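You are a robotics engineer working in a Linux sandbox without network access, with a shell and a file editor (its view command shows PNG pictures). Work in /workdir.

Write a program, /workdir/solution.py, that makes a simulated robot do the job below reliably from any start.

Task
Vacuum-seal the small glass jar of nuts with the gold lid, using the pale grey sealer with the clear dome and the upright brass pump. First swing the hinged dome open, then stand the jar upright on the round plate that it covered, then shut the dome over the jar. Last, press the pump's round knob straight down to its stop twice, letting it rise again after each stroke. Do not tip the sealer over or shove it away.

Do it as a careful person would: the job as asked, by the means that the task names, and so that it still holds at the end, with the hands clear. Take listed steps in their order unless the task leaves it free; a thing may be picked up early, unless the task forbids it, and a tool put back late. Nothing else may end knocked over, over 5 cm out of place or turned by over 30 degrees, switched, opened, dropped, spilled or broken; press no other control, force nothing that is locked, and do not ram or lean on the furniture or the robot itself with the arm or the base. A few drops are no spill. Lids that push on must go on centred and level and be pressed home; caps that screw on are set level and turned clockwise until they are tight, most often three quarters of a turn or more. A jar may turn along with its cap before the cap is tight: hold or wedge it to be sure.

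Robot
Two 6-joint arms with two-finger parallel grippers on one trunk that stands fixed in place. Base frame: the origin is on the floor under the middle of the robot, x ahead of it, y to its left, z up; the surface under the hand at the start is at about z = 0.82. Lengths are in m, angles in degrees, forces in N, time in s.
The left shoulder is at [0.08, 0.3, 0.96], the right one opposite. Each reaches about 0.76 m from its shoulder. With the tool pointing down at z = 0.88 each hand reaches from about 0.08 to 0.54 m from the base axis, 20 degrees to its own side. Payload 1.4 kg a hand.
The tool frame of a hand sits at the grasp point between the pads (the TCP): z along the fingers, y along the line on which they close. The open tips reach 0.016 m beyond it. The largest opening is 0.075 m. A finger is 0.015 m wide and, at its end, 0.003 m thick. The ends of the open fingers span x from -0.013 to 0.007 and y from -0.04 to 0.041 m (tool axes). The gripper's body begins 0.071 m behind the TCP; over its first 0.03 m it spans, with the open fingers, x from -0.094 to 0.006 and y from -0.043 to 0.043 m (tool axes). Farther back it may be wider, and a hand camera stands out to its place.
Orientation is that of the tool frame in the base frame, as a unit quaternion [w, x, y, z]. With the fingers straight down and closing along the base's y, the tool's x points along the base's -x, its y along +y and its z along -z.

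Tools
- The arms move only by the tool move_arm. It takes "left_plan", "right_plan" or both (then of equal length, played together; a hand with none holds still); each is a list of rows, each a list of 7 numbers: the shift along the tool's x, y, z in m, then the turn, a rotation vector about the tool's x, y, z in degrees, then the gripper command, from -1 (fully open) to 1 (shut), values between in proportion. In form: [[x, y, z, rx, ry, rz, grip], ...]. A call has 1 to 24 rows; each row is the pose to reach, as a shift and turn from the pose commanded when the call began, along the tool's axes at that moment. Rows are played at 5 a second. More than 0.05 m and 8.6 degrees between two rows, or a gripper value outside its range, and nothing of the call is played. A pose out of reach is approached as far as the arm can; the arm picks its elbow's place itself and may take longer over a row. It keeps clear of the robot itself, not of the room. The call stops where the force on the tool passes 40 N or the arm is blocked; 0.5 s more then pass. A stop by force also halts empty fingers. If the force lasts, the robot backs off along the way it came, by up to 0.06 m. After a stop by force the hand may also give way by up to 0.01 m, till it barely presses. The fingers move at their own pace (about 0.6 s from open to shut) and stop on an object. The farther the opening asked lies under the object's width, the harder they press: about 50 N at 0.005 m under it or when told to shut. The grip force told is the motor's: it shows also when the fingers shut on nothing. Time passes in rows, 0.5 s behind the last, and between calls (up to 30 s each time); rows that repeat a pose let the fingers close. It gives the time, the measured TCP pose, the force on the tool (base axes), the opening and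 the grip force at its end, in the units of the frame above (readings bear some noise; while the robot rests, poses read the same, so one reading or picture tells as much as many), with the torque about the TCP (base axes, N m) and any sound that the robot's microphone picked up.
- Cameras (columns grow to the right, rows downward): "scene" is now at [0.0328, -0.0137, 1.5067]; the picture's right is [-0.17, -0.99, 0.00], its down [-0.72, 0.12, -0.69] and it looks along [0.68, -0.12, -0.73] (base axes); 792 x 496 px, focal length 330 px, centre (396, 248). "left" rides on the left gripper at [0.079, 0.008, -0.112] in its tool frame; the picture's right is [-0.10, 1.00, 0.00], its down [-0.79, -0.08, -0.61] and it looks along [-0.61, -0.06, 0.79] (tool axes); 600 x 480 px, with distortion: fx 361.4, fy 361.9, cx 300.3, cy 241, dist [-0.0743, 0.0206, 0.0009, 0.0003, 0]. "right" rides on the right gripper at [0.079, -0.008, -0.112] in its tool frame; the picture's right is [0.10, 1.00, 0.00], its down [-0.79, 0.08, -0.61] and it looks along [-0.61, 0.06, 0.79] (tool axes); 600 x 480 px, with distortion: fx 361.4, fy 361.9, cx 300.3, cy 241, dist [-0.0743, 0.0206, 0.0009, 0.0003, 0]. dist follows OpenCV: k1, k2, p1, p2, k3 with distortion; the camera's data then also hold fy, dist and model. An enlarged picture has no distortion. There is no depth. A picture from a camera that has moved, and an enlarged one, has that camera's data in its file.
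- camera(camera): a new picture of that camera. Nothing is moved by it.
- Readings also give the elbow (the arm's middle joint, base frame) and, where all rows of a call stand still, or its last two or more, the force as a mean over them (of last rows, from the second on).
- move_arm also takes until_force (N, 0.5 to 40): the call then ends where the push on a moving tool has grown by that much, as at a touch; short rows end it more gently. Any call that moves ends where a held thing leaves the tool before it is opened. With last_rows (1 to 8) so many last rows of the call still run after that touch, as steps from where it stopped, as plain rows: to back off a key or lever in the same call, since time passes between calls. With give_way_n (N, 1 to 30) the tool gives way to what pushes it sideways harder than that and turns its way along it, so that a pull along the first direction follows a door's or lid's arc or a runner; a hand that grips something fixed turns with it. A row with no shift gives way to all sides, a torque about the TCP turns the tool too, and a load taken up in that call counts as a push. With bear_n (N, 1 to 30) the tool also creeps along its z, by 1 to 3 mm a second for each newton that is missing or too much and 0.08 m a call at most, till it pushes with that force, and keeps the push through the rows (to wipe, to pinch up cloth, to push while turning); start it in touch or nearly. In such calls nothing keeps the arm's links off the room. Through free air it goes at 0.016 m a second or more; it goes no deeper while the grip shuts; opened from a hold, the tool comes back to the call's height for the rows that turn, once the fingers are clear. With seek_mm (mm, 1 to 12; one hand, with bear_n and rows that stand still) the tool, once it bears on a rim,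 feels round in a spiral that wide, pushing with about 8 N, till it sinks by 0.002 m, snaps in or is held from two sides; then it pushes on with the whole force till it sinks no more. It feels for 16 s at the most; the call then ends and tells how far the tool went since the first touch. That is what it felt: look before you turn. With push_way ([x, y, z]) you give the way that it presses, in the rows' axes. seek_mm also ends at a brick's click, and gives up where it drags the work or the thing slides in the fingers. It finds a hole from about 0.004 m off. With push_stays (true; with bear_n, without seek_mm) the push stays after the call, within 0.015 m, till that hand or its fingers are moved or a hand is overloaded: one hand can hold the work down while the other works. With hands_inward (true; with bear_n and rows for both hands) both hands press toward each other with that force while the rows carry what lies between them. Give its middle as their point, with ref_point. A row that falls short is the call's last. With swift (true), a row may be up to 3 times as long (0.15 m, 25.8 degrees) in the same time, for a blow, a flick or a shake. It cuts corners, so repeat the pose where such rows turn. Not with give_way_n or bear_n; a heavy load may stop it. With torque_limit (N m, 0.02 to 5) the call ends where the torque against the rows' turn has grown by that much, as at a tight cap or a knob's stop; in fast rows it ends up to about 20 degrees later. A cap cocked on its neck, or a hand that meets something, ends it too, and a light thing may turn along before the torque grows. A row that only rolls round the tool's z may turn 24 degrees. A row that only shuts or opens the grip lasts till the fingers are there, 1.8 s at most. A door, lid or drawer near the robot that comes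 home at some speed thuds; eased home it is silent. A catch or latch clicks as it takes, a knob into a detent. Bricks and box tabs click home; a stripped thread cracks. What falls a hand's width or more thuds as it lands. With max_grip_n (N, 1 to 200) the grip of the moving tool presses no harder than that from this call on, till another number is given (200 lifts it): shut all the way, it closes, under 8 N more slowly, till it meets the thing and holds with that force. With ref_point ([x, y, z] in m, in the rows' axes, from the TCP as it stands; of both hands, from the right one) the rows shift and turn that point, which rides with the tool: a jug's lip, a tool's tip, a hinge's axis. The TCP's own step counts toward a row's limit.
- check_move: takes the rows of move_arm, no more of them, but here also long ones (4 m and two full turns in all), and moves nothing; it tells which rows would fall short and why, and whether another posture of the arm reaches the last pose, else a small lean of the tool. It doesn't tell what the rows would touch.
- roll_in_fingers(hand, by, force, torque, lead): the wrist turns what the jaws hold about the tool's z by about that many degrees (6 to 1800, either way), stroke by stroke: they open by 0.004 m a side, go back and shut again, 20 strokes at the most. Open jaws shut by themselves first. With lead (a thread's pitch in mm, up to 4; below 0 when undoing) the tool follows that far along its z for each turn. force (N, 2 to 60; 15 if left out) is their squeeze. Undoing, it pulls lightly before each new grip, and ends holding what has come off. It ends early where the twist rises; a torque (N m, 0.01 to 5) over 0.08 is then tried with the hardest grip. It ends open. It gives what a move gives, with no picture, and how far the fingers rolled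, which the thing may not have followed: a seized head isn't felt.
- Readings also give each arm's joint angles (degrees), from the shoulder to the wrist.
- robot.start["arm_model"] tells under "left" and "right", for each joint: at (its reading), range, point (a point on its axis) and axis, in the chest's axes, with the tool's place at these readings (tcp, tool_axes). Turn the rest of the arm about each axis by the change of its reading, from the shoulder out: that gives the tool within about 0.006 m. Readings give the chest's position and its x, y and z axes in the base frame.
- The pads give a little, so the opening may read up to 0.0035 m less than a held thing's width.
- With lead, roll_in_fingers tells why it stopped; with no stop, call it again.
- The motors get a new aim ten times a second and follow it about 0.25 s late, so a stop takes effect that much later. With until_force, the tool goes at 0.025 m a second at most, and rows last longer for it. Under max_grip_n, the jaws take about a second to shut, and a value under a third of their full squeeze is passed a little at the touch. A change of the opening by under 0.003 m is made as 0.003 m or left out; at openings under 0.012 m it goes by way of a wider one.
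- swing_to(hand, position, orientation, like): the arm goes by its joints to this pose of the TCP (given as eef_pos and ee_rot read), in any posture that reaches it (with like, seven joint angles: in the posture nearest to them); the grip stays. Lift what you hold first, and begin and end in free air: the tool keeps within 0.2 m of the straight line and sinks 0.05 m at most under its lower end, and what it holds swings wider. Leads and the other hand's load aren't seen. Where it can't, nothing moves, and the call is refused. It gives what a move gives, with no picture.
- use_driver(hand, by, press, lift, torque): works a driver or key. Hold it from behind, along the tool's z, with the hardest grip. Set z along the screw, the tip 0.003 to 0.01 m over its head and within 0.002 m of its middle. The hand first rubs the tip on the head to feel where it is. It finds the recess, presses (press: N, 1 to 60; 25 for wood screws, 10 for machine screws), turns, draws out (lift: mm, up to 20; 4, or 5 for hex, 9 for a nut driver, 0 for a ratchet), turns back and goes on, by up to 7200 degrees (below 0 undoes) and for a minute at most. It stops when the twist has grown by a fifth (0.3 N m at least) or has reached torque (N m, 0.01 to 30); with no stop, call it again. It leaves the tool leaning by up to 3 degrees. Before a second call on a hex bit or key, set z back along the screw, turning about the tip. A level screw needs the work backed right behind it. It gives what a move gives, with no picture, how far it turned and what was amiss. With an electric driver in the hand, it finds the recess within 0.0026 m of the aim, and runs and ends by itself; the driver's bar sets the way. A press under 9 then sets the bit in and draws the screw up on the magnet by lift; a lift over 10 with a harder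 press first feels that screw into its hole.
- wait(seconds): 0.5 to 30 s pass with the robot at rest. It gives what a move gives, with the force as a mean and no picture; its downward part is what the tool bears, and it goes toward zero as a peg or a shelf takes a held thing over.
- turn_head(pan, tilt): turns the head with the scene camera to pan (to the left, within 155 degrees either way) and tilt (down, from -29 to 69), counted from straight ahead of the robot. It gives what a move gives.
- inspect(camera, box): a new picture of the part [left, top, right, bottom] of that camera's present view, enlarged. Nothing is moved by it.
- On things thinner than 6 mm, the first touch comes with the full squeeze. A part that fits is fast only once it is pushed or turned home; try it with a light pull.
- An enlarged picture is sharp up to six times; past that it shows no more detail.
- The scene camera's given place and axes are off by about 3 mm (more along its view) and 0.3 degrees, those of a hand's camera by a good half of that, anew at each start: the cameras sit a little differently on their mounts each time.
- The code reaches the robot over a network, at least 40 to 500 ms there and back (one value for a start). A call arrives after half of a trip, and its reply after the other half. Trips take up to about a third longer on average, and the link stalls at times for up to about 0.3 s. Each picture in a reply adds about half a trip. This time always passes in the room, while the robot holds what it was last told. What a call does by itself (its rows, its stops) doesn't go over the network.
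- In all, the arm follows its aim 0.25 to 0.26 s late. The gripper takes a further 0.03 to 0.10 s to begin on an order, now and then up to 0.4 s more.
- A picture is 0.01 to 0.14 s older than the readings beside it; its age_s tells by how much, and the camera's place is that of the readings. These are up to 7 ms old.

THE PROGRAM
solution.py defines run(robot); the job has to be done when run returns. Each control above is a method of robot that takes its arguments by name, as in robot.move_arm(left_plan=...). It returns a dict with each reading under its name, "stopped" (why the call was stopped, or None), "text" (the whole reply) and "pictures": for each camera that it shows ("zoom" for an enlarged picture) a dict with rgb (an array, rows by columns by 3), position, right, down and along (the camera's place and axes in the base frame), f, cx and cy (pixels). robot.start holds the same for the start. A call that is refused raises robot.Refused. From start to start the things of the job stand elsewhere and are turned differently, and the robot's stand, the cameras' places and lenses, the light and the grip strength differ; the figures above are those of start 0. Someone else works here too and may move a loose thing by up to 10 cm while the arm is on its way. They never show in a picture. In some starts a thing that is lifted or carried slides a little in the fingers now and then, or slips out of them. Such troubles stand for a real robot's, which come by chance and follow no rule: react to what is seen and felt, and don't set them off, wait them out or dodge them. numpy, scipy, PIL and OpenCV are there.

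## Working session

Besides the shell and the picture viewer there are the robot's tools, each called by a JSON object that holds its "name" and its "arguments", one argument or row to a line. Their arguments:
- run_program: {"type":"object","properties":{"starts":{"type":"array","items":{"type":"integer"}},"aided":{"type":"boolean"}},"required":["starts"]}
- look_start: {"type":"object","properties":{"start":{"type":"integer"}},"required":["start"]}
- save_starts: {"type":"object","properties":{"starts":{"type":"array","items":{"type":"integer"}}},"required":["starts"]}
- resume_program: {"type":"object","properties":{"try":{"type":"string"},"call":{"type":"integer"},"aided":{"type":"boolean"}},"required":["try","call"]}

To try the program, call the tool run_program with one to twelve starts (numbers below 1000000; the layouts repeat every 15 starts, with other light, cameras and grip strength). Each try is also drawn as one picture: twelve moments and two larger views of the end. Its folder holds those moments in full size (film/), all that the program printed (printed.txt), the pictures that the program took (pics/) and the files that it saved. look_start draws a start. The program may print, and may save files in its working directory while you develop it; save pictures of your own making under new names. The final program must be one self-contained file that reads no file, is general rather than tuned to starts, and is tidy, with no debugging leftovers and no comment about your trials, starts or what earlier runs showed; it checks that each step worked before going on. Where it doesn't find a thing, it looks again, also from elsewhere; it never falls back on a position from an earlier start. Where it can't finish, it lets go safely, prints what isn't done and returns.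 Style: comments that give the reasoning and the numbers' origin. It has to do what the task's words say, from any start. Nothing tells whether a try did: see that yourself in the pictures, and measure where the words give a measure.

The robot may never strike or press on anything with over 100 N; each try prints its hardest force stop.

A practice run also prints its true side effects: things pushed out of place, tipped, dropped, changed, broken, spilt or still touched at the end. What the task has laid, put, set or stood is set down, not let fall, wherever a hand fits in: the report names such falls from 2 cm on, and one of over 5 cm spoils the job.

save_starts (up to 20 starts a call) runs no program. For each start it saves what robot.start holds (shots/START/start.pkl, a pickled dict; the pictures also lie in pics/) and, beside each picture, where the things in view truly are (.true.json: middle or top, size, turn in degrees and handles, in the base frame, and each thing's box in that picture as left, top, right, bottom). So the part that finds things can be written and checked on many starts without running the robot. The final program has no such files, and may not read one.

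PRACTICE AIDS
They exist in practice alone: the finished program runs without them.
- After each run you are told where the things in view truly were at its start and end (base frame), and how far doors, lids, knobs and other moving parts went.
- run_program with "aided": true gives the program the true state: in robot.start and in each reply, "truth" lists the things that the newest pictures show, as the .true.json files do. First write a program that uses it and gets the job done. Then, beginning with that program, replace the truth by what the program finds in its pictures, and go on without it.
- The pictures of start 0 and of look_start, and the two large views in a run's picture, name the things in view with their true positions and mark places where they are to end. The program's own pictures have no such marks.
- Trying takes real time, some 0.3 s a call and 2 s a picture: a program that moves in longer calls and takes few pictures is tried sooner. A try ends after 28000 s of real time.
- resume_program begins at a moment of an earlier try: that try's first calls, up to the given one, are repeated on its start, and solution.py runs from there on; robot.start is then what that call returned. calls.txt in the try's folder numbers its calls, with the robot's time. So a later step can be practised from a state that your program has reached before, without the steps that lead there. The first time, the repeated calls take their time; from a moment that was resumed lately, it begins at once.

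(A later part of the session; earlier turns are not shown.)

```bash
cd /workdir; ls; ls dev; wc -l src/*; cat dev/build.sh; cat src/a_head.py src/b_geom.py
```

```text
__pycache__
dev
pics
runs
shots
show.py
solution.py
src
start0
tmp
S.py
build.sh
bundle.py
calls.py
cov.py
data.py
domef.py
draw.py
e2.py
e3.py
e4.py
e5.py
e6.py
e7.py
e8.py
fp.py
fp2.py
fp3.py
fp4.py
fp5.py
fp6.py
fp7.py
fp8.py
fp9.py
hv.py
jar.py
k1.py
k2.py
kin.py
lag.py
lay.py
lib.py
mont.py
p1.py
p2.py
rbuild.sh
replay.py
resume.py
slip.py
slip2.py
slip3.py
sum.sh
t1.py
t2.py
t3.py
v1.py
v10.py
v2.py
v3.py
v4.py
v5.py
v6.py
v7.py
v8.py
v9.py
vis.py
wrap.py
x_move.py
x_stop.py
  100 src/a_head.py
   70 src/b_geom.py
  321 src/c_see.py
  201 src/d_arm.py
   98 src/e_bench.py
  341 src/f_job.py
 1131 total
#!/bin/bash
# usage: build.sh final | dev [verbose]
cd /workdir
cat src/[a-z]_*.py > solution.py
if [ "$1" = dev ]; then sed "s/__VERBOSE__/${2:-0}/" dev/wrap.py >> solution.py; fi
python3 -m py_compile solution.py && wc -l solution.py
"""Vacuum-seals the jar of nuts: opens the dome, stands the jar on the plate, shuts the dome, pumps twice.

Things are found by fitting their known outlines to the edges in a picture. Before each step the
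head camera looks the bench over, with the hands out of the way; what it sees decides the next
step, so a step that failed or was undone is simply taken again. Within a step, the hand's camera
guides the last centimetres, since the arms' readings are too coarse for a jar that is only 3 mm
narrower than the open fingers.

Lengths are in m, forces in N, and angles in degrees unless a comment says radians.
"""

import collections
import contextlib
import itertools

import cv2
import numpy as np
from numpy.linalg import inv as inverse
from scipy.spatial.transform import Rotation

# The sealer, as measured in calibrated pictures. Its frame lies at the middle of the plate, with x
# toward the hinge and z up. Turned parts are lists of (radius, height).
BASE_BOX = (-0.115, -0.170, -0.030), (0.095, 0.090, 0.0)  # opposite corners
GASKET = (0.0677, 0.076)  # inner and outer radius
BUTTON = (-0.100, 0.0), [(0.008, 0.0), (0.008, 0.005)]  # the vent, which must not be pressed
GAUGE = (-0.060, -0.125), 0.025  # middle and radius
NEEDLE_REST, GAUGE_SPAN = 120, 240  # the needle turns clockwise from the one, by the other at full vacuum
PUMP_AT = (0.020, -0.125)
BARREL = [(0.0217, 0.0), (0.0217, 0.1095)]
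ROD_RADIUS = 0.0048
KNOB = [(0.012, 0.186), (0.0224, 0.192), (0.0224, 0.195), (0.015, 0.206)]
PUMP_STROKE = 0.065
HINGE = np.array([0.088, 0.0, 0.012])
DOME_STOP = 88
DOME = [(0.0715, 0.002), (0.0715, 0.113), (0.039, 0.138)]
HANDLE = [(-0.072, 0.040), (-0.090, 0.050), (-0.100, 0.066), (-0.100, 0.084), (-0.090, 0.100), (-0.072, 0.110)]  # x, z
HANDLE_RADIUS = 0.005
# What the hand has to keep off: boxes by their corners, widened by a radius.
SOLIDS = [(*BASE_BOX, 0.0), ((*BUTTON[0], 0.0), (*BUTTON[0], 0.005), 0.008), ((*PUMP_AT, 0.0), (*PUMP_AT, 0.206), 0.023)]

# The jar, measured likewise, from the middle of its foot.
JAR_BODY = [(0.030, 0.0), (0.036, 0.0055), (0.036, 0.0565), (0.0275, 0.072)]
JAR_COLLAR = (0.0305, 0.0735)
LID_RADIUS = 0.030
LID = [(LID_RADIUS, 0.078), (LID_RADIUS, 0.093)]

# The bench: its height from the robot's description, and as much of it as the arms can reach.
TABLE = 0.82
BENCH_X, BENCH_Y = (0.20, 0.85), (-0.55, 0.55)

# The hand in the tool's frame, from the robot's description and the pictures of its own camera.
WRIST = np.array([-0.043, 0.0, -0.13])
FINGER = np.array([(-0.060, 0.0, -0.062), (-0.047, 0.0, -0.045), (-0.002, 0.0, 0.015), (0.007, 0.0015, 0.016),
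                   (0.007, 0.003, 0.016), (0.007, 0.008, -0.012), (0.007, 0.025, -0.052), (0.007, 0.026, -0.070)])
PALM = [(0.007, -0.06, -0.062), (0.007, 0.06, -0.062), (-0.06, 0.06, -0.09), (-0.06, -0.06, -0.09)]
# Balls (x, y, z, radius) on the open hand's corners: fingers, body, camera and wrist.
HAND = np.array([(x, side * y, z, radius) for side in (1, -1) for x, y, z, radius in [
    (0.002, 0.038, 0.012, 0.005), (0.002, 0.042, -0.012, 0.005), (0.002, 0.050, -0.032, 0.005),
    (0.002, 0.059, -0.052, 0.005), (0.002, 0.059, -0.070, 0.005), (-0.055, 0.050, -0.066, 0.005),
    (-0.089, 0.040, -0.076, 0.005), (0.0, 0.040, -0.100, 0.006), (0.050, 0.004, -0.125, 0.012),
    (0.090, 0.002, -0.126, 0.018), (-0.043, 0.0, -0.16, 0.045)]])
OPEN, SHUT = 0.075, 0.0  # openings of the fingers

# Seeing. An outline has a support of about 0.8 on its thing and about 0.3 on clutter. The stricter
# limit is for a search of the whole bench, which gives chance more tries.
SEEN, CLEARLY_SEEN = 0.5, 0.65
EDGE_STEP = 0.015  # the step in tone that counts as half an edge: about the cameras' grain
SPREAD_COST = 0.008  # the support that lying one spread off costs a fit: about half a stroke's worth
# Spreads of the hand's error, as shifts and then turns in radians. Three full ones cover the 2 to 6
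# degrees by which the readings may be off; less is new after a look in a like posture, or the same.
FULL_DOUBT = [0.006, 0.006, 0.006, 0.035, 0.05, 0.035]
SOME_DOUBT = [0.006, 0.006, 0.006, 0.02, 0.03, 0.02]
SLIGHT_DOUBT = [0.003, 0.003, 0.003, 0.015, 0.02, 0.015]

# Moving. A joint gives by its torque over its stiffness (N m a radian), which comes to about 0.01 m
# a newton at the tool. Speeds are in m a row, under move_arm's limit of 0.05.
STIFFNESS = np.array([80.0, 80.0, 80.0, 10.0, 10.0, 10.0])
NO_FORCE = (0.0, 0.0, 0.0)
MOST_TRIM = np.radians(3)  # more than a joint's friction explains would mean that the hand leans on something
FAST, BRISK, GENTLE, SLOW = 0.0499, 0.035, 0.015, 0.006
# The hands travel in a lane over the bench's front edge, higher than the pump and the bottles.
LANE_X, LANE_Z, PARK_X = 0.31, 1.06, 0.28
HEAD_TILT = 50  # puts the middle of the bench in the middle of the picture

# The job. Forces are as measured by the arm's give.
HANDLE_GRIP = np.array([-0.097, 0.0, 0.055])  # low on the handle, which is nearest when the dome is open
HINGE_FRICTION = 3.5  # at the handle; a first guess that each swing corrects
DOME_WEIGHT, DOME_LEAN = 2.2, 36  # the weight's most at the handle, and the rise from the hinge to the centre of mass
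WIDE_OPEN = 75  # from here on the dome leaves room for the jar and the hand
APPROACH = (0.11, 0.09), (0.06, 0.025), (0.036, 0.01)  # stages before the grasp of the jar: so far back, so far up
# Far enough under the glass's width for the full squeeze, yet wider than the lid: should the jar
# slip, the fingers don't close on the loose lid and pull it off.
JAR_PINCH = 0.066
JAR_WEIGHT = 2.5
CARRY_HEIGHT = 0.015  # over the base: clears the vent button by 0.01 m, and keeps a fall short if the jar slips
PRESS_POINT = np.array([0.007, 0.0, -0.008])  # on the flat underside of the fingers
PUMP_FORCE = 24.0  # the spring and the vacuum take about 20 N at the stop
STROKE_SHARE = 0.152  # a full stroke draws this share of the air that is left under the dome
STROKES = 2
MOST_TRIES = 6  # at any one step


# ---------------------------------------------------------------- frames

def turn(vector):
    """Rotation matrix of a rotation vector in radians."""
    return cv2.Rodrigues(np.array(vector, float))[0]


def turn_between(a, b):
    """Rotation vector (base axes, radians) that takes the axes a to the axes b."""
    return Rotation.from_matrix(b @ a.T).as_rotvec()


def frame(position=(0, 0, 0), axes=np.eye(3)):
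    """A pose as a 4 x 4 matrix."""
    pose = np.eye(4)
    pose[:3, :3], pose[:3, 3] = axes, position
    return pose


def apply(pose, points):
    return np.asarray(points, float) @ pose[:3, :3].T + pose[:3, 3]


def about(point, vector):
    """The motion that turns by a rotation vector about a point."""
    axes = turn(vector)
    return frame(point - axes @ point, axes)


def tool_pose(position, yaw, pitch):
    """The tool with level jaws, its fingers pointing to yaw and pitch degrees below the horizon."""
    level = np.array([[0, 0, 1], [0, 1, 0], [-1, 0, 0]])
    return frame(position, Rotation.from_euler("ZY", [yaw, pitch], degrees=True).as_matrix() @ level)


def up(height):
    return np.array([0.0, 0.0, height])


def unit(vectors):
    return vectors / np.linalg.norm(vectors, axis=-1, keepdims=True)


def distance(a, b):
    return np.linalg.norm(a[:3, 3] - b[:3, 3])


def heading(pose):
    """Where a thing's x axis or a tool's fingers point, in degrees: both have their y axis level."""
    return np.degrees(np.arctan2(-pose[0, 1], pose[1, 1]))


def standing(position, yaw):
    return frame(position, turn(up(np.radians(yaw))))


def short_of(pose, back, above):
    """A tool's pose drawn back on the level, and raised."""
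    return frame(turn(up(np.radians(heading(pose)))) @ [-back, 0, above]) @ pose


def line_between(start, end, step):
    """Even steps up to end. A turn of 8.6 degrees counts like 0.05 m, as in the limits of a row."""
    shift, swing = end[:3, 3] - start[:3, 3], turn_between(start[:3, :3], end[:3, :3])
    length = max(np.linalg.norm(shift), np.degrees(np.linalg.norm(swing)) * 0.05 / 8.6)
    count = max(1, int(np.ceil(length / step)))
    return [frame(start[:3, 3] + shift * share, turn(swing * share) @ start[:3, :3])
            for share in np.arange(1, count + 1) / count]
```

```bash
cd /workdir; cat src/c_see.py
```

```text
# ---------------------------------------------------------------- outlines
# An outline is an array of short straight strokes, one a row: both ends (3 + 3 numbers) and
# the stroke's shade. Shade 1 says that the picture is darker on the stroke's left, as seen by
# the camera, -1 that it is brighter there, 0 that either may be.

def strokes(line, shade=0, length=0.008):
    """Cuts a polyline into strokes of about equal length."""
    line = np.asarray(line, float)
    run = np.r_[0, np.cumsum(np.linalg.norm(np.diff(line, axis=0), axis=1))]
    marks = np.linspace(0, run[-1], max(1, round(run[-1] / length)) + 1)
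    ends = np.column_stack([np.interp(marks, run, column) for column in line.T])
    return np.column_stack([ends[:-1], ends[1:], np.full(len(ends) - 1, shade)])


def circle(centre, radius, height, start=0.0, span=2 * np.pi):
    """A level circle or arc, anticlockwise from above, so with its inside on the left."""
    angles = start + np.linspace(0, span, 73)
    return np.column_stack([centre[0] + radius * np.cos(angles), centre[1] + radius * np.sin(angles),
                            np.full(len(angles), height)])


def near_arc(eye, centre, radius, height):
    """The part of a rim round an upright cylinder that faces the eye."""
    way = eye[:2] - centre
    half = np.arccos(min(1.0, radius / np.linalg.norm(way)))
    return circle(centre, radius, height, np.arctan2(way[1], way[0]) - half, 2 * half)


def turned(centre, profile):
    """Points on an upright turned body, given by (radius, height) pairs."""
    return np.vstack([circle(centre, radius, height)[:-1] for radius, height in profile])


def silhouette(eye, points):
    """The closed line round a convex body as the eye sees it, with the body on its left."""
    along = unit(points.mean(axis=0) - eye)
    right = unit(np.cross(along, up(1)))
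    seen = (points - eye) @ np.column_stack([right, np.cross(right, along), along])
    hull = cv2.convexHull(np.float32(1000 * seen[:, :2] / seen[:, 2:]), returnPoints=False)[:, 0]
    return points[np.r_[hull, hull[0]]]


def bar(eye, line, radius, shade=0, length=0.008):
    """Both edges of a round bar that runs along a polyline."""
    line = np.asarray(line, float)
    side = np.cross(np.gradient(line, axis=0), eye - line)
    side *= radius / np.linalg.norm(side, axis=1, keepdims=True)
    return np.vstack([strokes(line + side, shade, length), strokes((line - side)[::-1], shade, length)])


def dome_swing(angle):
    """Takes points of the shut dome to where they are when it is open by angle degrees."""
    return about(HINGE, [0, np.radians(angle), 0])


def handle_outline(eye, angle):
    line = np.array([(x, 0, z) for x, z in HANDLE])
    outward = unit(np.cross([0, 1, 0], np.gradient(line, axis=0)))
    skin = np.vstack([line + HANDLE_RADIUS * (np.cos(a) * outward + [0, np.sin(a), 0]) for a in np.arange(12) * np.pi / 6])
    return strokes(silhouette(eye, apply(dome_swing(angle), skin)), 1, 0.005)


def dome_outline(eye, angle):
    """The dome's glass and its handle."""
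    swing = dome_swing(angle)
    return np.vstack([strokes(silhouette(eye, apply(swing, turned((0, 0), DOME))), length=0.012),
                      strokes(apply(swing, circle((0, 0), *DOME[0])), length=0.012), handle_outline(eye, angle)])


def grasp_outline(eye, angle):
    """What the hand sees in front of the handle. A rim that lies on the gasket would be mistaken for its edges."""
    return dome_outline(eye, angle) if angle > 20 else np.vstack([base_outline(eye), handle_outline(eye, angle)])


def knob_outline(eye):
    rod = [(*PUMP_AT, BARREL[-1][1] + 0.01), (*PUMP_AT, KNOB[0][1] - 0.015)]
    return np.vstack([strokes(silhouette(eye, turned(PUMP_AT, KNOB)), length=0.005), bar(eye, rod, ROD_RADIUS)])


def base_outline(eye):
    """What is fixed on the sealer's base: gasket, vent button, gauge and the pump's barrel."""
    return np.vstack([strokes(circle((0, 0), GASKET[0], 0.001), -1, 0.012),
                      strokes(circle((0, 0), GASKET[1], 0.001), 1, 0.012),
                      strokes(silhouette(eye, turned(*BUTTON)), 1, 0.004),
                      strokes(circle(*GAUGE, 0.001)),
                      strokes(silhouette(eye, turned(PUMP_AT, BARREL)))])


def sealer_outline(eye):
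    return np.vstack([base_outline(eye), knob_outline(eye)])


def lid_outline(eye):
    (radius, low), (_, high) = LID
    parts = [strokes(silhouette(eye, turned((0, 0), LID)), length=0.005)]
    if not low - 0.01 < eye[2] < high + 0.02:
        parts.append(strokes(near_arc(eye, (0, 0), radius, high if eye[2] > high else low), length=0.005))
    return np.vstack(parts)


def glass_outline(eye):
    glass = strokes(silhouette(eye, turned((0, 0), JAR_BODY)))
    middles = (glass[:, :3] + glass[:, 3:6]) / 2
    # Left out: the neck, and what lies behind the lid.
    sight = middles[:, None] + np.linspace(0, 0.1, 21)[:, None] * unit(eye - middles)[:, None]
    behind = (np.hypot(sight[..., 0], sight[..., 1]) < LID_RADIUS + 0.001) & (abs(sight[..., 2] - 0.083) < 0.012)
    return glass[~behind.any(axis=1)]


def jar_outline(eye):
    return np.vstack([lid_outline(eye), glass_outline(eye), strokes(near_arc(eye, (0, 0), *JAR_COLLAR))])


def gauge_outline(eye):
    return strokes(circle(*GAUGE, 0.001), length=0.005)


def finger_edges(opening):
    """The two fingers' silhouettes as a hand's camera sees them, in the tool's frame."""
    one = FINGER + [0, opening / 2, 0]
    return one, one * [1, -1, 1]


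def finger_outline(opening):
    """The fingers' edges near their tips, where nothing else of the gripper lies behind them."""
    lines = [np.vstack([0.7 * edge[1] + 0.3 * edge[2], edge[2:7]]) for edge in finger_edges(opening)]
    return np.vstack([strokes(line[i:i + 2], length=0.005) for line in lines for i in range(len(line) - 1)])


# ---------------------------------------------------------------- seeing

class View:
    """One picture and its camera. Its edges are matched with the outlines of known things."""

    def __init__(self, picture):
        self.eye = np.array(picture["position"], float)
        self.axes = np.array([picture[name] for name in ("right", "down", "along")], float)
        self.pose = frame(self.eye, self.axes.T)
        self.focal = np.array([picture["f"], picture.get("fy", picture["f"])])
        self.middle = np.array([picture["cx"], picture["cy"]]) - 0.5
        self.lens = picture.get("dist", np.zeros(5))
        self.size = np.array(picture["rgb"].shape[1::-1])
        self.rgb = np.float32(picture["rgb"]) / 255
        # The root evens out the contrast of edges in light and in shade.
        self.tone = cv2.GaussianBlur(np.sqrt(self.rgb + 0.02), (0, 0), 0.7)
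        self.free = np.ones(self.rgb.shape[:2], np.float32)

    def project(self, points):
        seen = (np.asarray(points, float) - self.eye) @ self.axes.T
        x, y = np.moveaxis(np.clip(seen[..., :2] / np.maximum(seen[..., 2:], 0.01), -2, 2), -1, 0)
        k1, k2, p1, p2, k3 = self.lens
        r = x * x + y * y
        gain = 1 + r * (k1 + r * (k2 + r * k3))
        bent = [x * gain + 2 * p1 * x * y + p2 * (r + 2 * x * x), y * gain + 2 * p2 * x * y + p1 * (r + 2 * y * y)]
        return self.middle + self.focal * np.stack(bent, axis=-1)

    def sample(self, image, pixels):
        flat = np.float32(pixels).reshape(len(pixels), -1, 2)
        values = cv2.remap(image, flat, None, cv2.INTER_LINEAR)
        return values.reshape(pixels.shape[:-1] + image.shape[2:])

    def hide(self, corners):
        """Leaves out the part of the picture within a polygon given in the base frame."""
        polygon = [np.int32(np.round(self.project(corners)))]
        cv2.fillPoly(self.free, polygon, 0)
        cv2.polylines(self.free, polygon, True, 0, 7)

    def lay(self, outline, pose):
        """The strokes of a thing at a pose: their ends in the thing's frame and in the picture,
        their normals (to the left) and their shades."""
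        rows = outline(apply(inverse(pose), self.eye))
        ends = rows[:, :6].reshape(-1, 2, 3)
        pixels = self.project(apply(pose, ends))
        way = pixels[:, 1] - pixels[:, 0]
        normals = way[:, ::-1] * [1, -1] / (np.linalg.norm(way, axis=1, keepdims=True) + 1e-9)
        return ends, pixels, normals, rows[:, 6]

    def edges(self, pixels, normals, shades, reach):
        """Looks up to reach pixels to both sides of each stroke for an edge that runs like it.
        Gives the edge's offset, its clearness from 0 to 1 and whether the stroke is in view."""
        offsets = np.arange(-reach - 1, reach + 1.01, 0.5)
        along = np.linspace(0.05, 0.95, 8)[:, None]
        spots = pixels[:, None, 0] * (1 - along) + pixels[:, None, 1] * along
        grid = spots[:, :, None] + offsets[:, None] * normals[:, None, None]
        in_view = self.sample(self.free, spots).min(axis=1) > 0.5
        tone = self.sample(self.tone, grid)
        steps = tone[:, :, 2:] - tone[:, :, :-2]
        step = steps.mean(axis=1)
        # A true edge steps alike all along the stroke; grain and clutter scatter.
        strength = np.linalg.norm(step, axis=2)
        scatter = np.linalg.norm(steps.std(axis=1), axis=2)
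        strength *= (shades[:, None] * step.sum(axis=2) <= 0) & (self.sample(self.free, grid).min(axis=1)[:, 1:-1] > 0.5)
        peak = (strength[:, 1:-1] >= strength[:, :-2]) & (strength[:, 1:-1] > strength[:, 2:])
        clear = (strength ** 2 / (strength ** 2 + scatter ** 2 + EDGE_STEP ** 2))[:, 1:-1] * peak
        offsets = offsets[2:-2]
        best = np.argmax(clear * strength[:, 1:-1] ** 0.25 * np.exp(-(offsets / reach) ** 2), axis=1)
        rows = np.arange(len(best))
        before, at, after = (strength[rows, best + i] for i in range(3))
        fine = np.clip(0.25 * (after - before) / np.maximum(2 * at - before - after, 1e-9), -0.25, 0.25)
        return offsets[best] + fine, clear[rows, best] * in_view, in_view

    def support(self, outline, pose, slack=1.5):
        """The share of a thing's outline in view that lies on edges, to within slack pixels."""
        _, pixels, normals, shades = self.lay(outline, pose)
        _, clear, in_view = self.edges(pixels, normals, shades, slack)
        return clear.sum() / max(in_view.sum(), 0.35 * len(clear))

    def fit(self, outline, place, spread, guess=None, reaches=(8, 6, 4, 3, 2, 2)):
        """Moves the numbers that place() turns into a thing's pose till its outline lies on
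        edges. They are expected near zero, within spread."""
        spread = np.asarray(spread, float)
        x = np.zeros(len(spread)) if guess is None else np.array(guess, float)
        for reach in reaches:
            ends, pixels, normals, shades = self.lay(outline, place(x))
            offsets, clear, _ = self.edges(pixels, normals, shades, reach)
            slopes = np.column_stack([
                np.sum((self.project(apply(place(x + nudge), ends)) - pixels).mean(axis=1) * normals, axis=1) * 100
                for nudge in np.diag(spread / 100)])
            change = np.zeros(len(x))
            for _ in range(6):
                weights = clear / (1 + (3 * (slopes @ change - offsets) / reach) ** 2) ** 2
                change = np.linalg.solve((slopes.T * weights) @ slopes + np.eye(len(x)),
                                         (slopes.T * weights) @ offsets - x / spread)
            x = x + change * spread
        return x

    def starts(self, outline, place, spread, guess, count):
        """Likely numbers within three spreads of a guess. The outline is slid over the picture's
        edges, in steps of size and slant that are small enough for the blur of those edges."""
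        ends, pixels, normals, _ = self.lay(outline, place(guess))
        slopes = np.stack([(self.project(apply(place(guess + nudge), ends)) - pixels).mean(axis=1) * 100
                           for nudge in np.diag(spread / 100)], axis=-1)
        shifting = slopes.mean(axis=0)
        by_shift = np.linalg.pinv(shifting, 1e-3)
        warping = slopes @ (np.eye(len(spread)) - by_shift @ shifting)
        _, sizes, modes = np.linalg.svd(np.einsum("sp,spn->sn", normals, warping) / np.sqrt(len(slopes)), False)
        counts = np.minimum(np.round(2.5 * sizes / 2.5), 5).astype(int)
        steps = [np.linspace(-2.5, 2.5, 2 * n + 1) if n else [0.0] for n in counts[:2]]
        span = np.int32(np.clip(3 * np.linalg.norm(shifting, axis=1), 4, 200) / 2)
        field = (edge_field(self.tone, 2.0) * self.free)[::2, ::2]
        field = np.pad(field, ((2 * span[1],) * 2, (2 * span[0],) * 2))
        found = []
        for amounts in itertools.product(*steps):
            warp = np.array(amounts) @ modes[:len(amounts)]
            score = slide(field, (pixels.mean(axis=1) + warping @ warp) / 2 + 2 * span, normals, span)
            for v, u in peaks(score, 3, count):
                change = warp + by_shift @ (2 * (np.array([u, v]) - span) - shifting @ warp)
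                found.append((score[v, u] - 0.002 * change @ change, change, 2 * np.array([u, v])))
        found.sort(key=lambda entry: -entry[0])
        best = []
        for entry in found:
            if len(best) < count and sum(np.linalg.norm(entry[2] - other[2]) < 8 for other in best) < 2:
                best.append(entry)
        return [guess + change * spread for _, change, _ in best]

    def find(self, outline, place, spread):
        """Like fit, but searches all that lies within three spreads. Gives the numbers and their support."""
        spread = np.asarray(spread, float)

        def worth(x):
            return self.support(outline, place(x)) - SPREAD_COST * np.sum((x / spread) ** 2)

        best = np.zeros(len(spread))
        # The second round makes up for the perspective that a long slide leaves out.
        for share, count in ((1.0, 8), (0.5, 3)):
            fits = [self.fit(outline, place, spread, x) for x in self.starts(outline, place, share * spread, best, count)]
            best = max(fits + [best], key=worth)
        return best, self.support(outline, place(best))

    def rims(self, radii, height, count):
        """The likeliest middles of level rims over the bench, each with its clearness from 0 to 1.
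        The picture is redrawn as a map at the rims' height, where they are true circles."""
        cell = 0.002
        ys, xs = np.meshgrid(np.arange(*BENCH_Y, cell), np.arange(*BENCH_X, cell), indexing="ij")
        plan = np.stack([xs, ys, np.full_like(xs, height)], axis=-1)
        field = edge_field(self.sample(self.tone, self.project(plan)), 0.8)
        ways = circle((0, 0), 1, 0)[:-1, :2]
        span = np.array(xs.shape[::-1]) // 2
        spots = np.vstack([2 * span + ways * radius / cell for radius in radii])
        score = slide(np.pad(field, ((span[1], span[1] + 2), (span[0], span[0] + 2))), spots, np.tile(ways, (len(radii), 1)), span)
        return [(plan[v, u], score[v, u]) for v, u in peaks(score[:len(xs), :len(xs[0])], 10, count)]

    def needle(self, sealer):
        """How far the gauge's needle has turned from its rest, in degrees; None if it isn't seen."""
        x, support = self.find(gauge_outline, lambda x: sealer @ frame((*x, 0)), [0.002, 0.002])
        spots = np.stack(np.meshgrid(*[np.linspace(-0.02, 0.02, 161)] * 2), axis=-1)
        dial = np.dstack([spots + GAUGE[0] + x, np.full(spots.shape[:2], 0.002)])
        red, green, _ = np.moveaxis(self.sample(self.rgb, self.project(apply(sealer, dial))), -1, 0)
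        redness = (red - green) / (red + green + 0.1) * (np.linalg.norm(spots, axis=-1) < 0.02)
        redness -= np.median(redness)
        if support < SEEN or redness.max() < 0.08:
            return None
        needle = spots[redness > 0.5 * redness.max()]
        way = np.linalg.eigh(np.cov(needle.T))[1][:, 1]
        way *= np.sign(way @ needle.mean(axis=0))
        return (NEEDLE_REST - np.degrees(np.arctan2(way[1], way[0])) + 60) % 360 - 60


def slide(field, spots, normals, span):
    """How well spots with these normals lie on the edges of a field, for each shift within span."""
    wide, high = span
    score = np.zeros((2 * high + 1, 2 * wide + 1), np.complex64)
    for (u, v), (nu, nv) in zip(np.int32(np.round(spots)), normals):
        if wide <= u < field.shape[1] - wide and high <= v < field.shape[0] - high:
            score += field[v - high:v + high + 1, u - wide:u + wide + 1] * np.complex64(nu - 1j * nv) ** 2
    return score.real / len(spots)


def edge_field(tone, blur):
    """Per pixel a complex number: twice the direction of the edge's normal, and its clearness up to 1."""
    slope = cv2.Sobel(tone, cv2.CV_32F, 1, 0, scale=0.125) + 1j * cv2.Sobel(tone, cv2.CV_32F, 0, 1, scale=0.125)
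    field = (slope ** 2).sum(axis=2) / ((abs(slope) ** 2).sum(axis=2) + 0.03 ** 2)
    return cv2.GaussianBlur(field.real, (0, 0), blur) + 1j * cv2.GaussianBlur(field.imag, (0, 0), blur)


def peaks(score, apart, count):
    """Rows and columns of the highest local maxima."""
    tops = np.argwhere(score == cv2.dilate(score, np.ones((2 * apart + 1,) * 2, np.uint8)))
    return tops[np.argsort(-score[tuple(tops.T)])[:count]]
```

```bash
cd /workdir; cat src/d_arm.py
```

```text
# ---------------------------------------------------------------- the arms

class Trouble(Exception):
    """One try at a step went wrong. The hand withdraws and the bench is looked over anew."""


def hand_error(x):
    """A shift and a turn about the wrist: what small errors of the joints make of the tool's pose."""
    return frame(x[:3]) @ about(WRIST, x[3:])


class Arm:
    """Takes the tool to true poses. Two things stand in the way of that: the readings are off
    (error, found with the hand's camera) and the soft joints stop short of their aim (trim,
    found from the readings)."""

    def __init__(self, robot, side):
        self.robot, self.side = robot, side
        start, model = robot.start, robot.start["arm_model"][side]
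        chest = frame(start["chest position"], np.transpose(start["chest axes"]))
        real = np.ptp(model["range"], axis=1) > 0
        self.zero, self.limits = np.radians(model["at"])[real], np.radians(model["range"])[real]
        self.points = apply(chest, model["point"])[real]
        self.axes = unit(np.array(model["axis"])[real] @ chest[:3, :3].T)
        self.tool = chest @ frame(model["tcp"], Rotation.from_matrix(np.transpose(model["tool_axes"])).as_matrix())
        self.note(start)
        self.aim, self.grip, self.held = self.read, OPEN, None
        self.error, self.trim = np.eye(4), np.zeros(6)
        # The camera sits a little differently at each start; its view of the fingers tells how.
        view = View(start["pictures"][side])
        x, support = view.find(lambda eye: finger_outline(self.width), lambda x: self.read @ frame(x), [0.0015] * 3)
        self.mount = inverse(self.read @ frame(x * (support > SEEN))) @ view.pose

    def command(self, control, **arguments):
        try:
            reply = getattr(self.robot, control)(**arguments)
        except self.robot.Refused as refusal:
            raise Trouble(f"the robot refused a move ({refusal})") from refusal
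        self.note(reply)
        return reply

    def note(self, reply):
        w, x, y, z = reply[self.side + "_ee_rot"]
        self.read = frame(reply[self.side + "_eef_pos"], Rotation.from_quat([x, y, z, w]).as_matrix())
        self.width, self.angles = reply[self.side + "_gripper_width"], reply[self.side + "_joint angles"]

    @property
    def pose(self):
        return self.read @ self.error

    def bearing(self, point):
        """The direction of a point from the arm's upright first axis, in degrees."""
        way = point - self.points[0]
        return np.degrees(np.arctan2(way[1], way[0]))

    def forward(self, joints):
        """The tool's pose at these joint angles, and its shift and turn for a turn of each joint."""
        pose, points, axes = np.eye(4), [], []
        for point, axis, angle in zip(self.points, self.axes, joints - self.zero):
            points.append(apply(pose, point))
            axes.append(pose[:3, :3] @ axis)
            pose = pose @ about(point, axis * angle)
        pose = pose @ self.tool
        return pose, np.vstack([np.cross(axes, pose[:3, 3] - points).T, np.transpose(axes)])

    def solve(self, goal):
        """The joint angles that come nearest to a true pose, and by how much they miss it."""
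        goal = goal @ inverse(self.error)
        weights = np.repeat([1.0, 0.2], 3)  # a radian counts like the hand's length
        joints = self.zero
        for _ in range(60):
            pose, slopes = self.forward(joints)
            miss = weights * np.r_[goal[:3, 3] - pose[:3, 3], turn_between(pose[:3, :3], goal[:3, :3])]
            slopes = weights[:, None] * slopes
            damping = 2e-5 + 0.2 * np.linalg.norm(miss)
            change = slopes.T @ np.linalg.solve(slopes @ slopes.T + damping * np.eye(6), miss)
            joints = np.clip(joints + change, *self.limits.T)
            if abs(change).max() < 1e-4:
                break
        return joints, np.linalg.norm(miss)

    def joints(self, goal):
        joints, miss = self.solve(goal)
        if miss > 0.015:
            raise Trouble(f"the {self.side} hand can't reach {goal[:3, 3].round(3)}")
        return joints

    def reaches(self, goal, spare=0.02):
        """Whether a pose is in reach with some spare for the corrections that are still to come."""
        outward = unit((goal[:3, 3] - self.points[0]) * [1, 1, 0])
        return all(self.solve(pose)[1] < 0.0005 for pose in (frame(spare * outward) @ goal, goal))

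    def aim_for(self, goal, force=NO_FORCE):
        """The command that holds the tool at goal while it exerts a force. Each joint is a spring,
        so each is aimed past its place by its torque over its stiffness."""
        joints = self.joints(goal)
        torques = np.asarray(force) @ self.forward(joints)[1][:3]
        return self.forward(joints + self.trim + torques / STIFFNESS)[0]

    def play(self, aims, step=BRISK, **options):
        """Commands straight lines through the aims, step metres a row."""
        path = [self.aim]
        for aim in aims:
            path += line_between(path[-1], aim, step)
        for first in range(1, len(path), 24):
            part = path[first:first + 24]
            moves = inverse(self.aim) @ np.array(part)
            rows = np.column_stack([moves[:, :3, 3], Rotation.from_matrix(moves[:, :3, :3]).as_rotvec(degrees=True),
                                    np.full(len(moves), 1 - 2 * self.grip / OPEN)])
            reply = self.command("move_arm", **{self.side + "_plan": rows.tolist()}, **options)
            self.aim = part[-1]
            if reply["stopped"]:
                # The command is now where the tool was at the stop, and the arm may have sprung
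                # back since. The load on the joints tells that place to about a centimetre.
                joints = self.joints(self.pose)
                load = np.r_[reply[self.side + "_wrist_force"], reply[self.side + "_wrist_torque"]]
                self.aim = self.forward(joints - load @ self.forward(joints)[1] / STIFFNESS)[0]
                raise Trouble(reply["stopped"])

    def renew_aim(self):
        """Rows only tell changes. In free air, this commands the aim outright, which ends any doubt about it."""
        x, y, z, w = Rotation.from_matrix(self.aim[:3, :3]).as_quat()
        self.command("swing_to", hand=self.side, position=self.aim[:3, 3].tolist(), orientation=[w, x, y, z], like=self.angles)

    def move(self, *goals, step=BRISK, force=NO_FORCE):
        """Goes through the goals. The last comes twice, so that the arm is at rest when it is read."""
        aims = [self.aim_for(goal, force) for goal in goals]
        self.play(aims + aims[-1:], step)

    def reach(self, *goals, within=0.002, step=BRISK, force=NO_FORCE):
        """Goes through the goals and trims the joints till the tool is at the last one, to within
        so much along each of its axes."""
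        goal = goals[-1]
        self.move(*goals, step=step, force=force)
        for _ in range(8):
            if np.all(abs(apply(inverse(goal), self.pose[:3, 3])) < within):
                break
            self.trim = np.clip(self.trim + self.joints(goal) - self.joints(self.pose), -MOST_TRIM, MOST_TRIM)
            self.move(goal, force=force)
        if distance(self.pose, goal) > 0.012:
            raise Trouble(f"something keeps the {self.side} hand from its place")

    def set_grip(self, grip, force=None):
        """Opens or shuts the fingers in place; force limits their squeeze."""
        self.grip = grip
        self.play([self.aim] * 3, **({"max_grip_n": force} if force else {}))

    def let_go(self):
        """The last resort, where the hand couldn't withdraw."""
        if self.grip != OPEN:
            with contextlib.suppress(Trouble):
                self.set_grip(OPEN)

    def holds_jar(self):
        """The glass keeps the fingers from the opening that they were told, even where the pads give."""
        return self.width > JAR_PINCH + 0.002

    def view(self):
        """A new picture from the hand, less what its own fingers and body cover."""
        view = View(self.robot.camera(camera=self.side)["pictures"][self.side])
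        for corners in (*finger_edges(self.width), PALM):
            view.hide(apply(view.pose @ inverse(self.mount), corners))
        return view

    def look(self, name, outline, pose, doubt=SLIGHT_DOUBT):
        """Finds the error of the readings from a thing whose pose the head camera gave. Whatever
        is wrong with that pose goes into the error too, so the hand meets the thing all the same."""
        view = self.view()
        if self.held is not None:
            view.hide(silhouette(view.eye, apply(view.pose @ inverse(self.mount) @ self.held, turned((0, 0), JAR_BODY + LID))))
        x, support = view.find(outline, lambda x: view.pose @ inverse(self.pose @ hand_error(x) @ self.mount) @ pose, doubt)
        if support < SEEN:
            raise Trouble(f"the {self.side} hand doesn't see the {name} where it was")
        self.error = self.error @ hand_error(x)

    def look_at_held(self):
        """The jar may slide in the fingers; this finds where it sits now."""
        view = self.view()
        seat = view.pose @ inverse(self.mount)
        x, support = view.find(jar_outline, lambda x: seat @ frame(x) @ self.held, [0.005, 0.001, 0.005])
        if support > SEEN:
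            self.held = frame(x) @ self.held

    def gate(self, pose):
        """The place in the free lane over the bench's front edge from which a pose is approached."""
        way = pose[:3, 3] - self.points[0]
        place = self.points[0] + way * min(1, (LANE_X - self.points[0][0]) / way[0])
        return tool_pose([*place[:2], max(LANE_Z, pose[2, 3])], self.bearing(place), 50)

    def travel(self, goal, **options):
        self.reach(self.gate(goal), goal, **options)

    def park(self, *first, aside=0.0):
        """Takes the hand by way of the lane to where it hides nothing from the head camera."""
        shoulder = self.points[0][1]
        rest = tool_pose([PARK_X, shoulder + np.sign(shoulder) * aside, LANE_Z], 0, 60)
        self.trim = np.zeros(6)
        self.move(*first, rest)
        self.renew_aim()
```

```bash
cd /workdir; cat src/e_bench.py
```

```text
# ---------------------------------------------------------------- the bench, as the head camera sees it

class Bench:
    """Where the sealer, the jar and their neighbours stand, and the state of dome and gauge."""

    def __init__(self, robot):
        self.robot = robot
        self.wide = self.sealer = self.angle = self.jar = None
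        self.neighbours = []

    def look(self, pan):
        self.robot.turn_head(pan=pan, tilt=HEAD_TILT)
        self.wide = View(self.robot.camera(camera="scene")["pictures"]["scene"])

    def zoom(self, points):
        """An enlarged picture of the part of the view round these points."""
        pixels = self.wide.project(points)
        middle = (pixels.min(axis=0) + pixels.max(axis=0)) / 2
        half = self.wide.size * np.clip(np.max((np.ptp(pixels, axis=0) + 20) / self.wide.size), 1 / 6, 1) / 2
        middle = np.clip(middle, half, self.wide.size - half)
        box = np.int32(np.r_[middle - half, middle + half]).tolist()
        return View(self.robot.inspect(camera="scene", box=box)["pictures"]["zoom"])

    def find_sealer(self):
        """The black gasket is the one ring of its size; the pump, gauge and button round it give the turn."""
        for middle, _ in self.wide.rims(GASKET, TABLE - BASE_BOX[0][2], 2):
            guess = max((standing(middle, yaw) for yaw in range(0, 360, 3)),
                        key=lambda pose: self.wide.support(sealer_outline, pose))
            parts = np.vstack([sealer_outline(self.wide.eye), dome_outline(self.wide.eye, DOME_STOP)])
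            close = self.zoom(apply(guess, parts[:, :3]))

            def place(x):
                return guess @ standing(x[:3], x[3])

            x, support = close.find(sealer_outline, place, [0.004, 0.004, 0.002, 2.0])
            if support > CLEARLY_SEEN:
                self.sealer = place(x)
                self.angle = max(np.arange(0, DOME_STOP + 0.1, 0.5),
                                 key=lambda angle: close.support(lambda eye: dome_outline(eye, angle), self.sealer, 2))
                return True
        return False

    def find_jar(self):
        """The plate is tried first, since the dome's glare may hide the lid's rim. Then each rim of the
        lid's size, at its height over the bench or the base, is enlarged till one has the jar's outline."""
        guesses = []
        for level in (self.table, self.sealer[2, 3]):
            for middle, clearness in self.wide.rims([LID_RADIUS], level + LID[1][1], 6):
                if clearness > 0.3 and self.ground(middle) == level:
                    guesses.append(frame([*middle[:2], level]))
        guesses.sort(key=lambda guess: -self.wide.support(jar_outline, guess))
        for guess in [self.sealer] + guesses[:5]:
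            close = self.zoom(apply(guess, turned((0, 0), JAR_BODY + LID)))
            x, support = close.find(jar_outline, lambda x: frame(x) @ guess, [0.004, 0.004, 0.001])
            if support > CLEARLY_SEEN:
                self.jar = frame(x) @ guess
                self.find_neighbours()
                return True
        return False

    def find_neighbours(self):
        """Other round things of about the jar's height, which the hand has to pass."""
        self.neighbours = [middle for middle, clearness in self.wide.rims([0.023], self.table + 0.09, 5)
                           if clearness > 0.55 and self.ground(middle) == self.table
                           and np.linalg.norm((middle - self.jar[:3, 3])[:2]) > 0.05]

    def needle(self):
        """The gauge's reading. The base is fitted anew, since a turn of the sealer would pass for one of the needle."""
        close = self.zoom(apply(self.sealer, base_outline(self.wide.eye)[:, :3]))
        x = close.fit(base_outline, lambda x: self.sealer @ standing((*x[:2], 0), x[2]), [0.003, 0.003, 2.0])
        return close.needle(self.sealer @ standing((*x[:2], 0), x[2]))

    @property
    def table(self):
        return self.sealer[2, 3] + BASE_BOX[0][2]

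    def ground(self, point):
        """The height of what lies under a point."""
        local = apply(inverse(self.sealer), point)[:2]
        on_base = np.all(local > BASE_BOX[0][:2]) and np.all(local < BASE_BOX[1][:2])
        return self.sealer[2, 3] if on_base else self.table

    def clearance(self, poses):
        """The least gap between the open hand at these poses and the bench, the sealer with its
        dome open, and the neighbours."""
        def gap(points, low, high, radius):
            outside = np.maximum(np.maximum(low - points, points - high), 0)
            return np.hypot(np.maximum(np.hypot(outside[:, 0], outside[:, 1]) - radius, 0), outside[:, 2])

        points = np.vstack([apply(pose, HAND[:, :3]) for pose in poses])
        local = apply(inverse(self.sealer), points)
        dome = apply(dome_swing(self.angle), turned((0, 0), DOME))
        solids = SOLIDS + [(dome.min(axis=0), dome.max(axis=0), 0)]
        gaps = [points[:, 2] - self.table] + [gap(local, *solid) for solid in solids]
        gaps += [gap(points, top - up(0.09), top, 0.028) for top in self.neighbours]
        return np.min(np.min(gaps, axis=0) - np.tile(HAND[:, 3], len(poses)))
```

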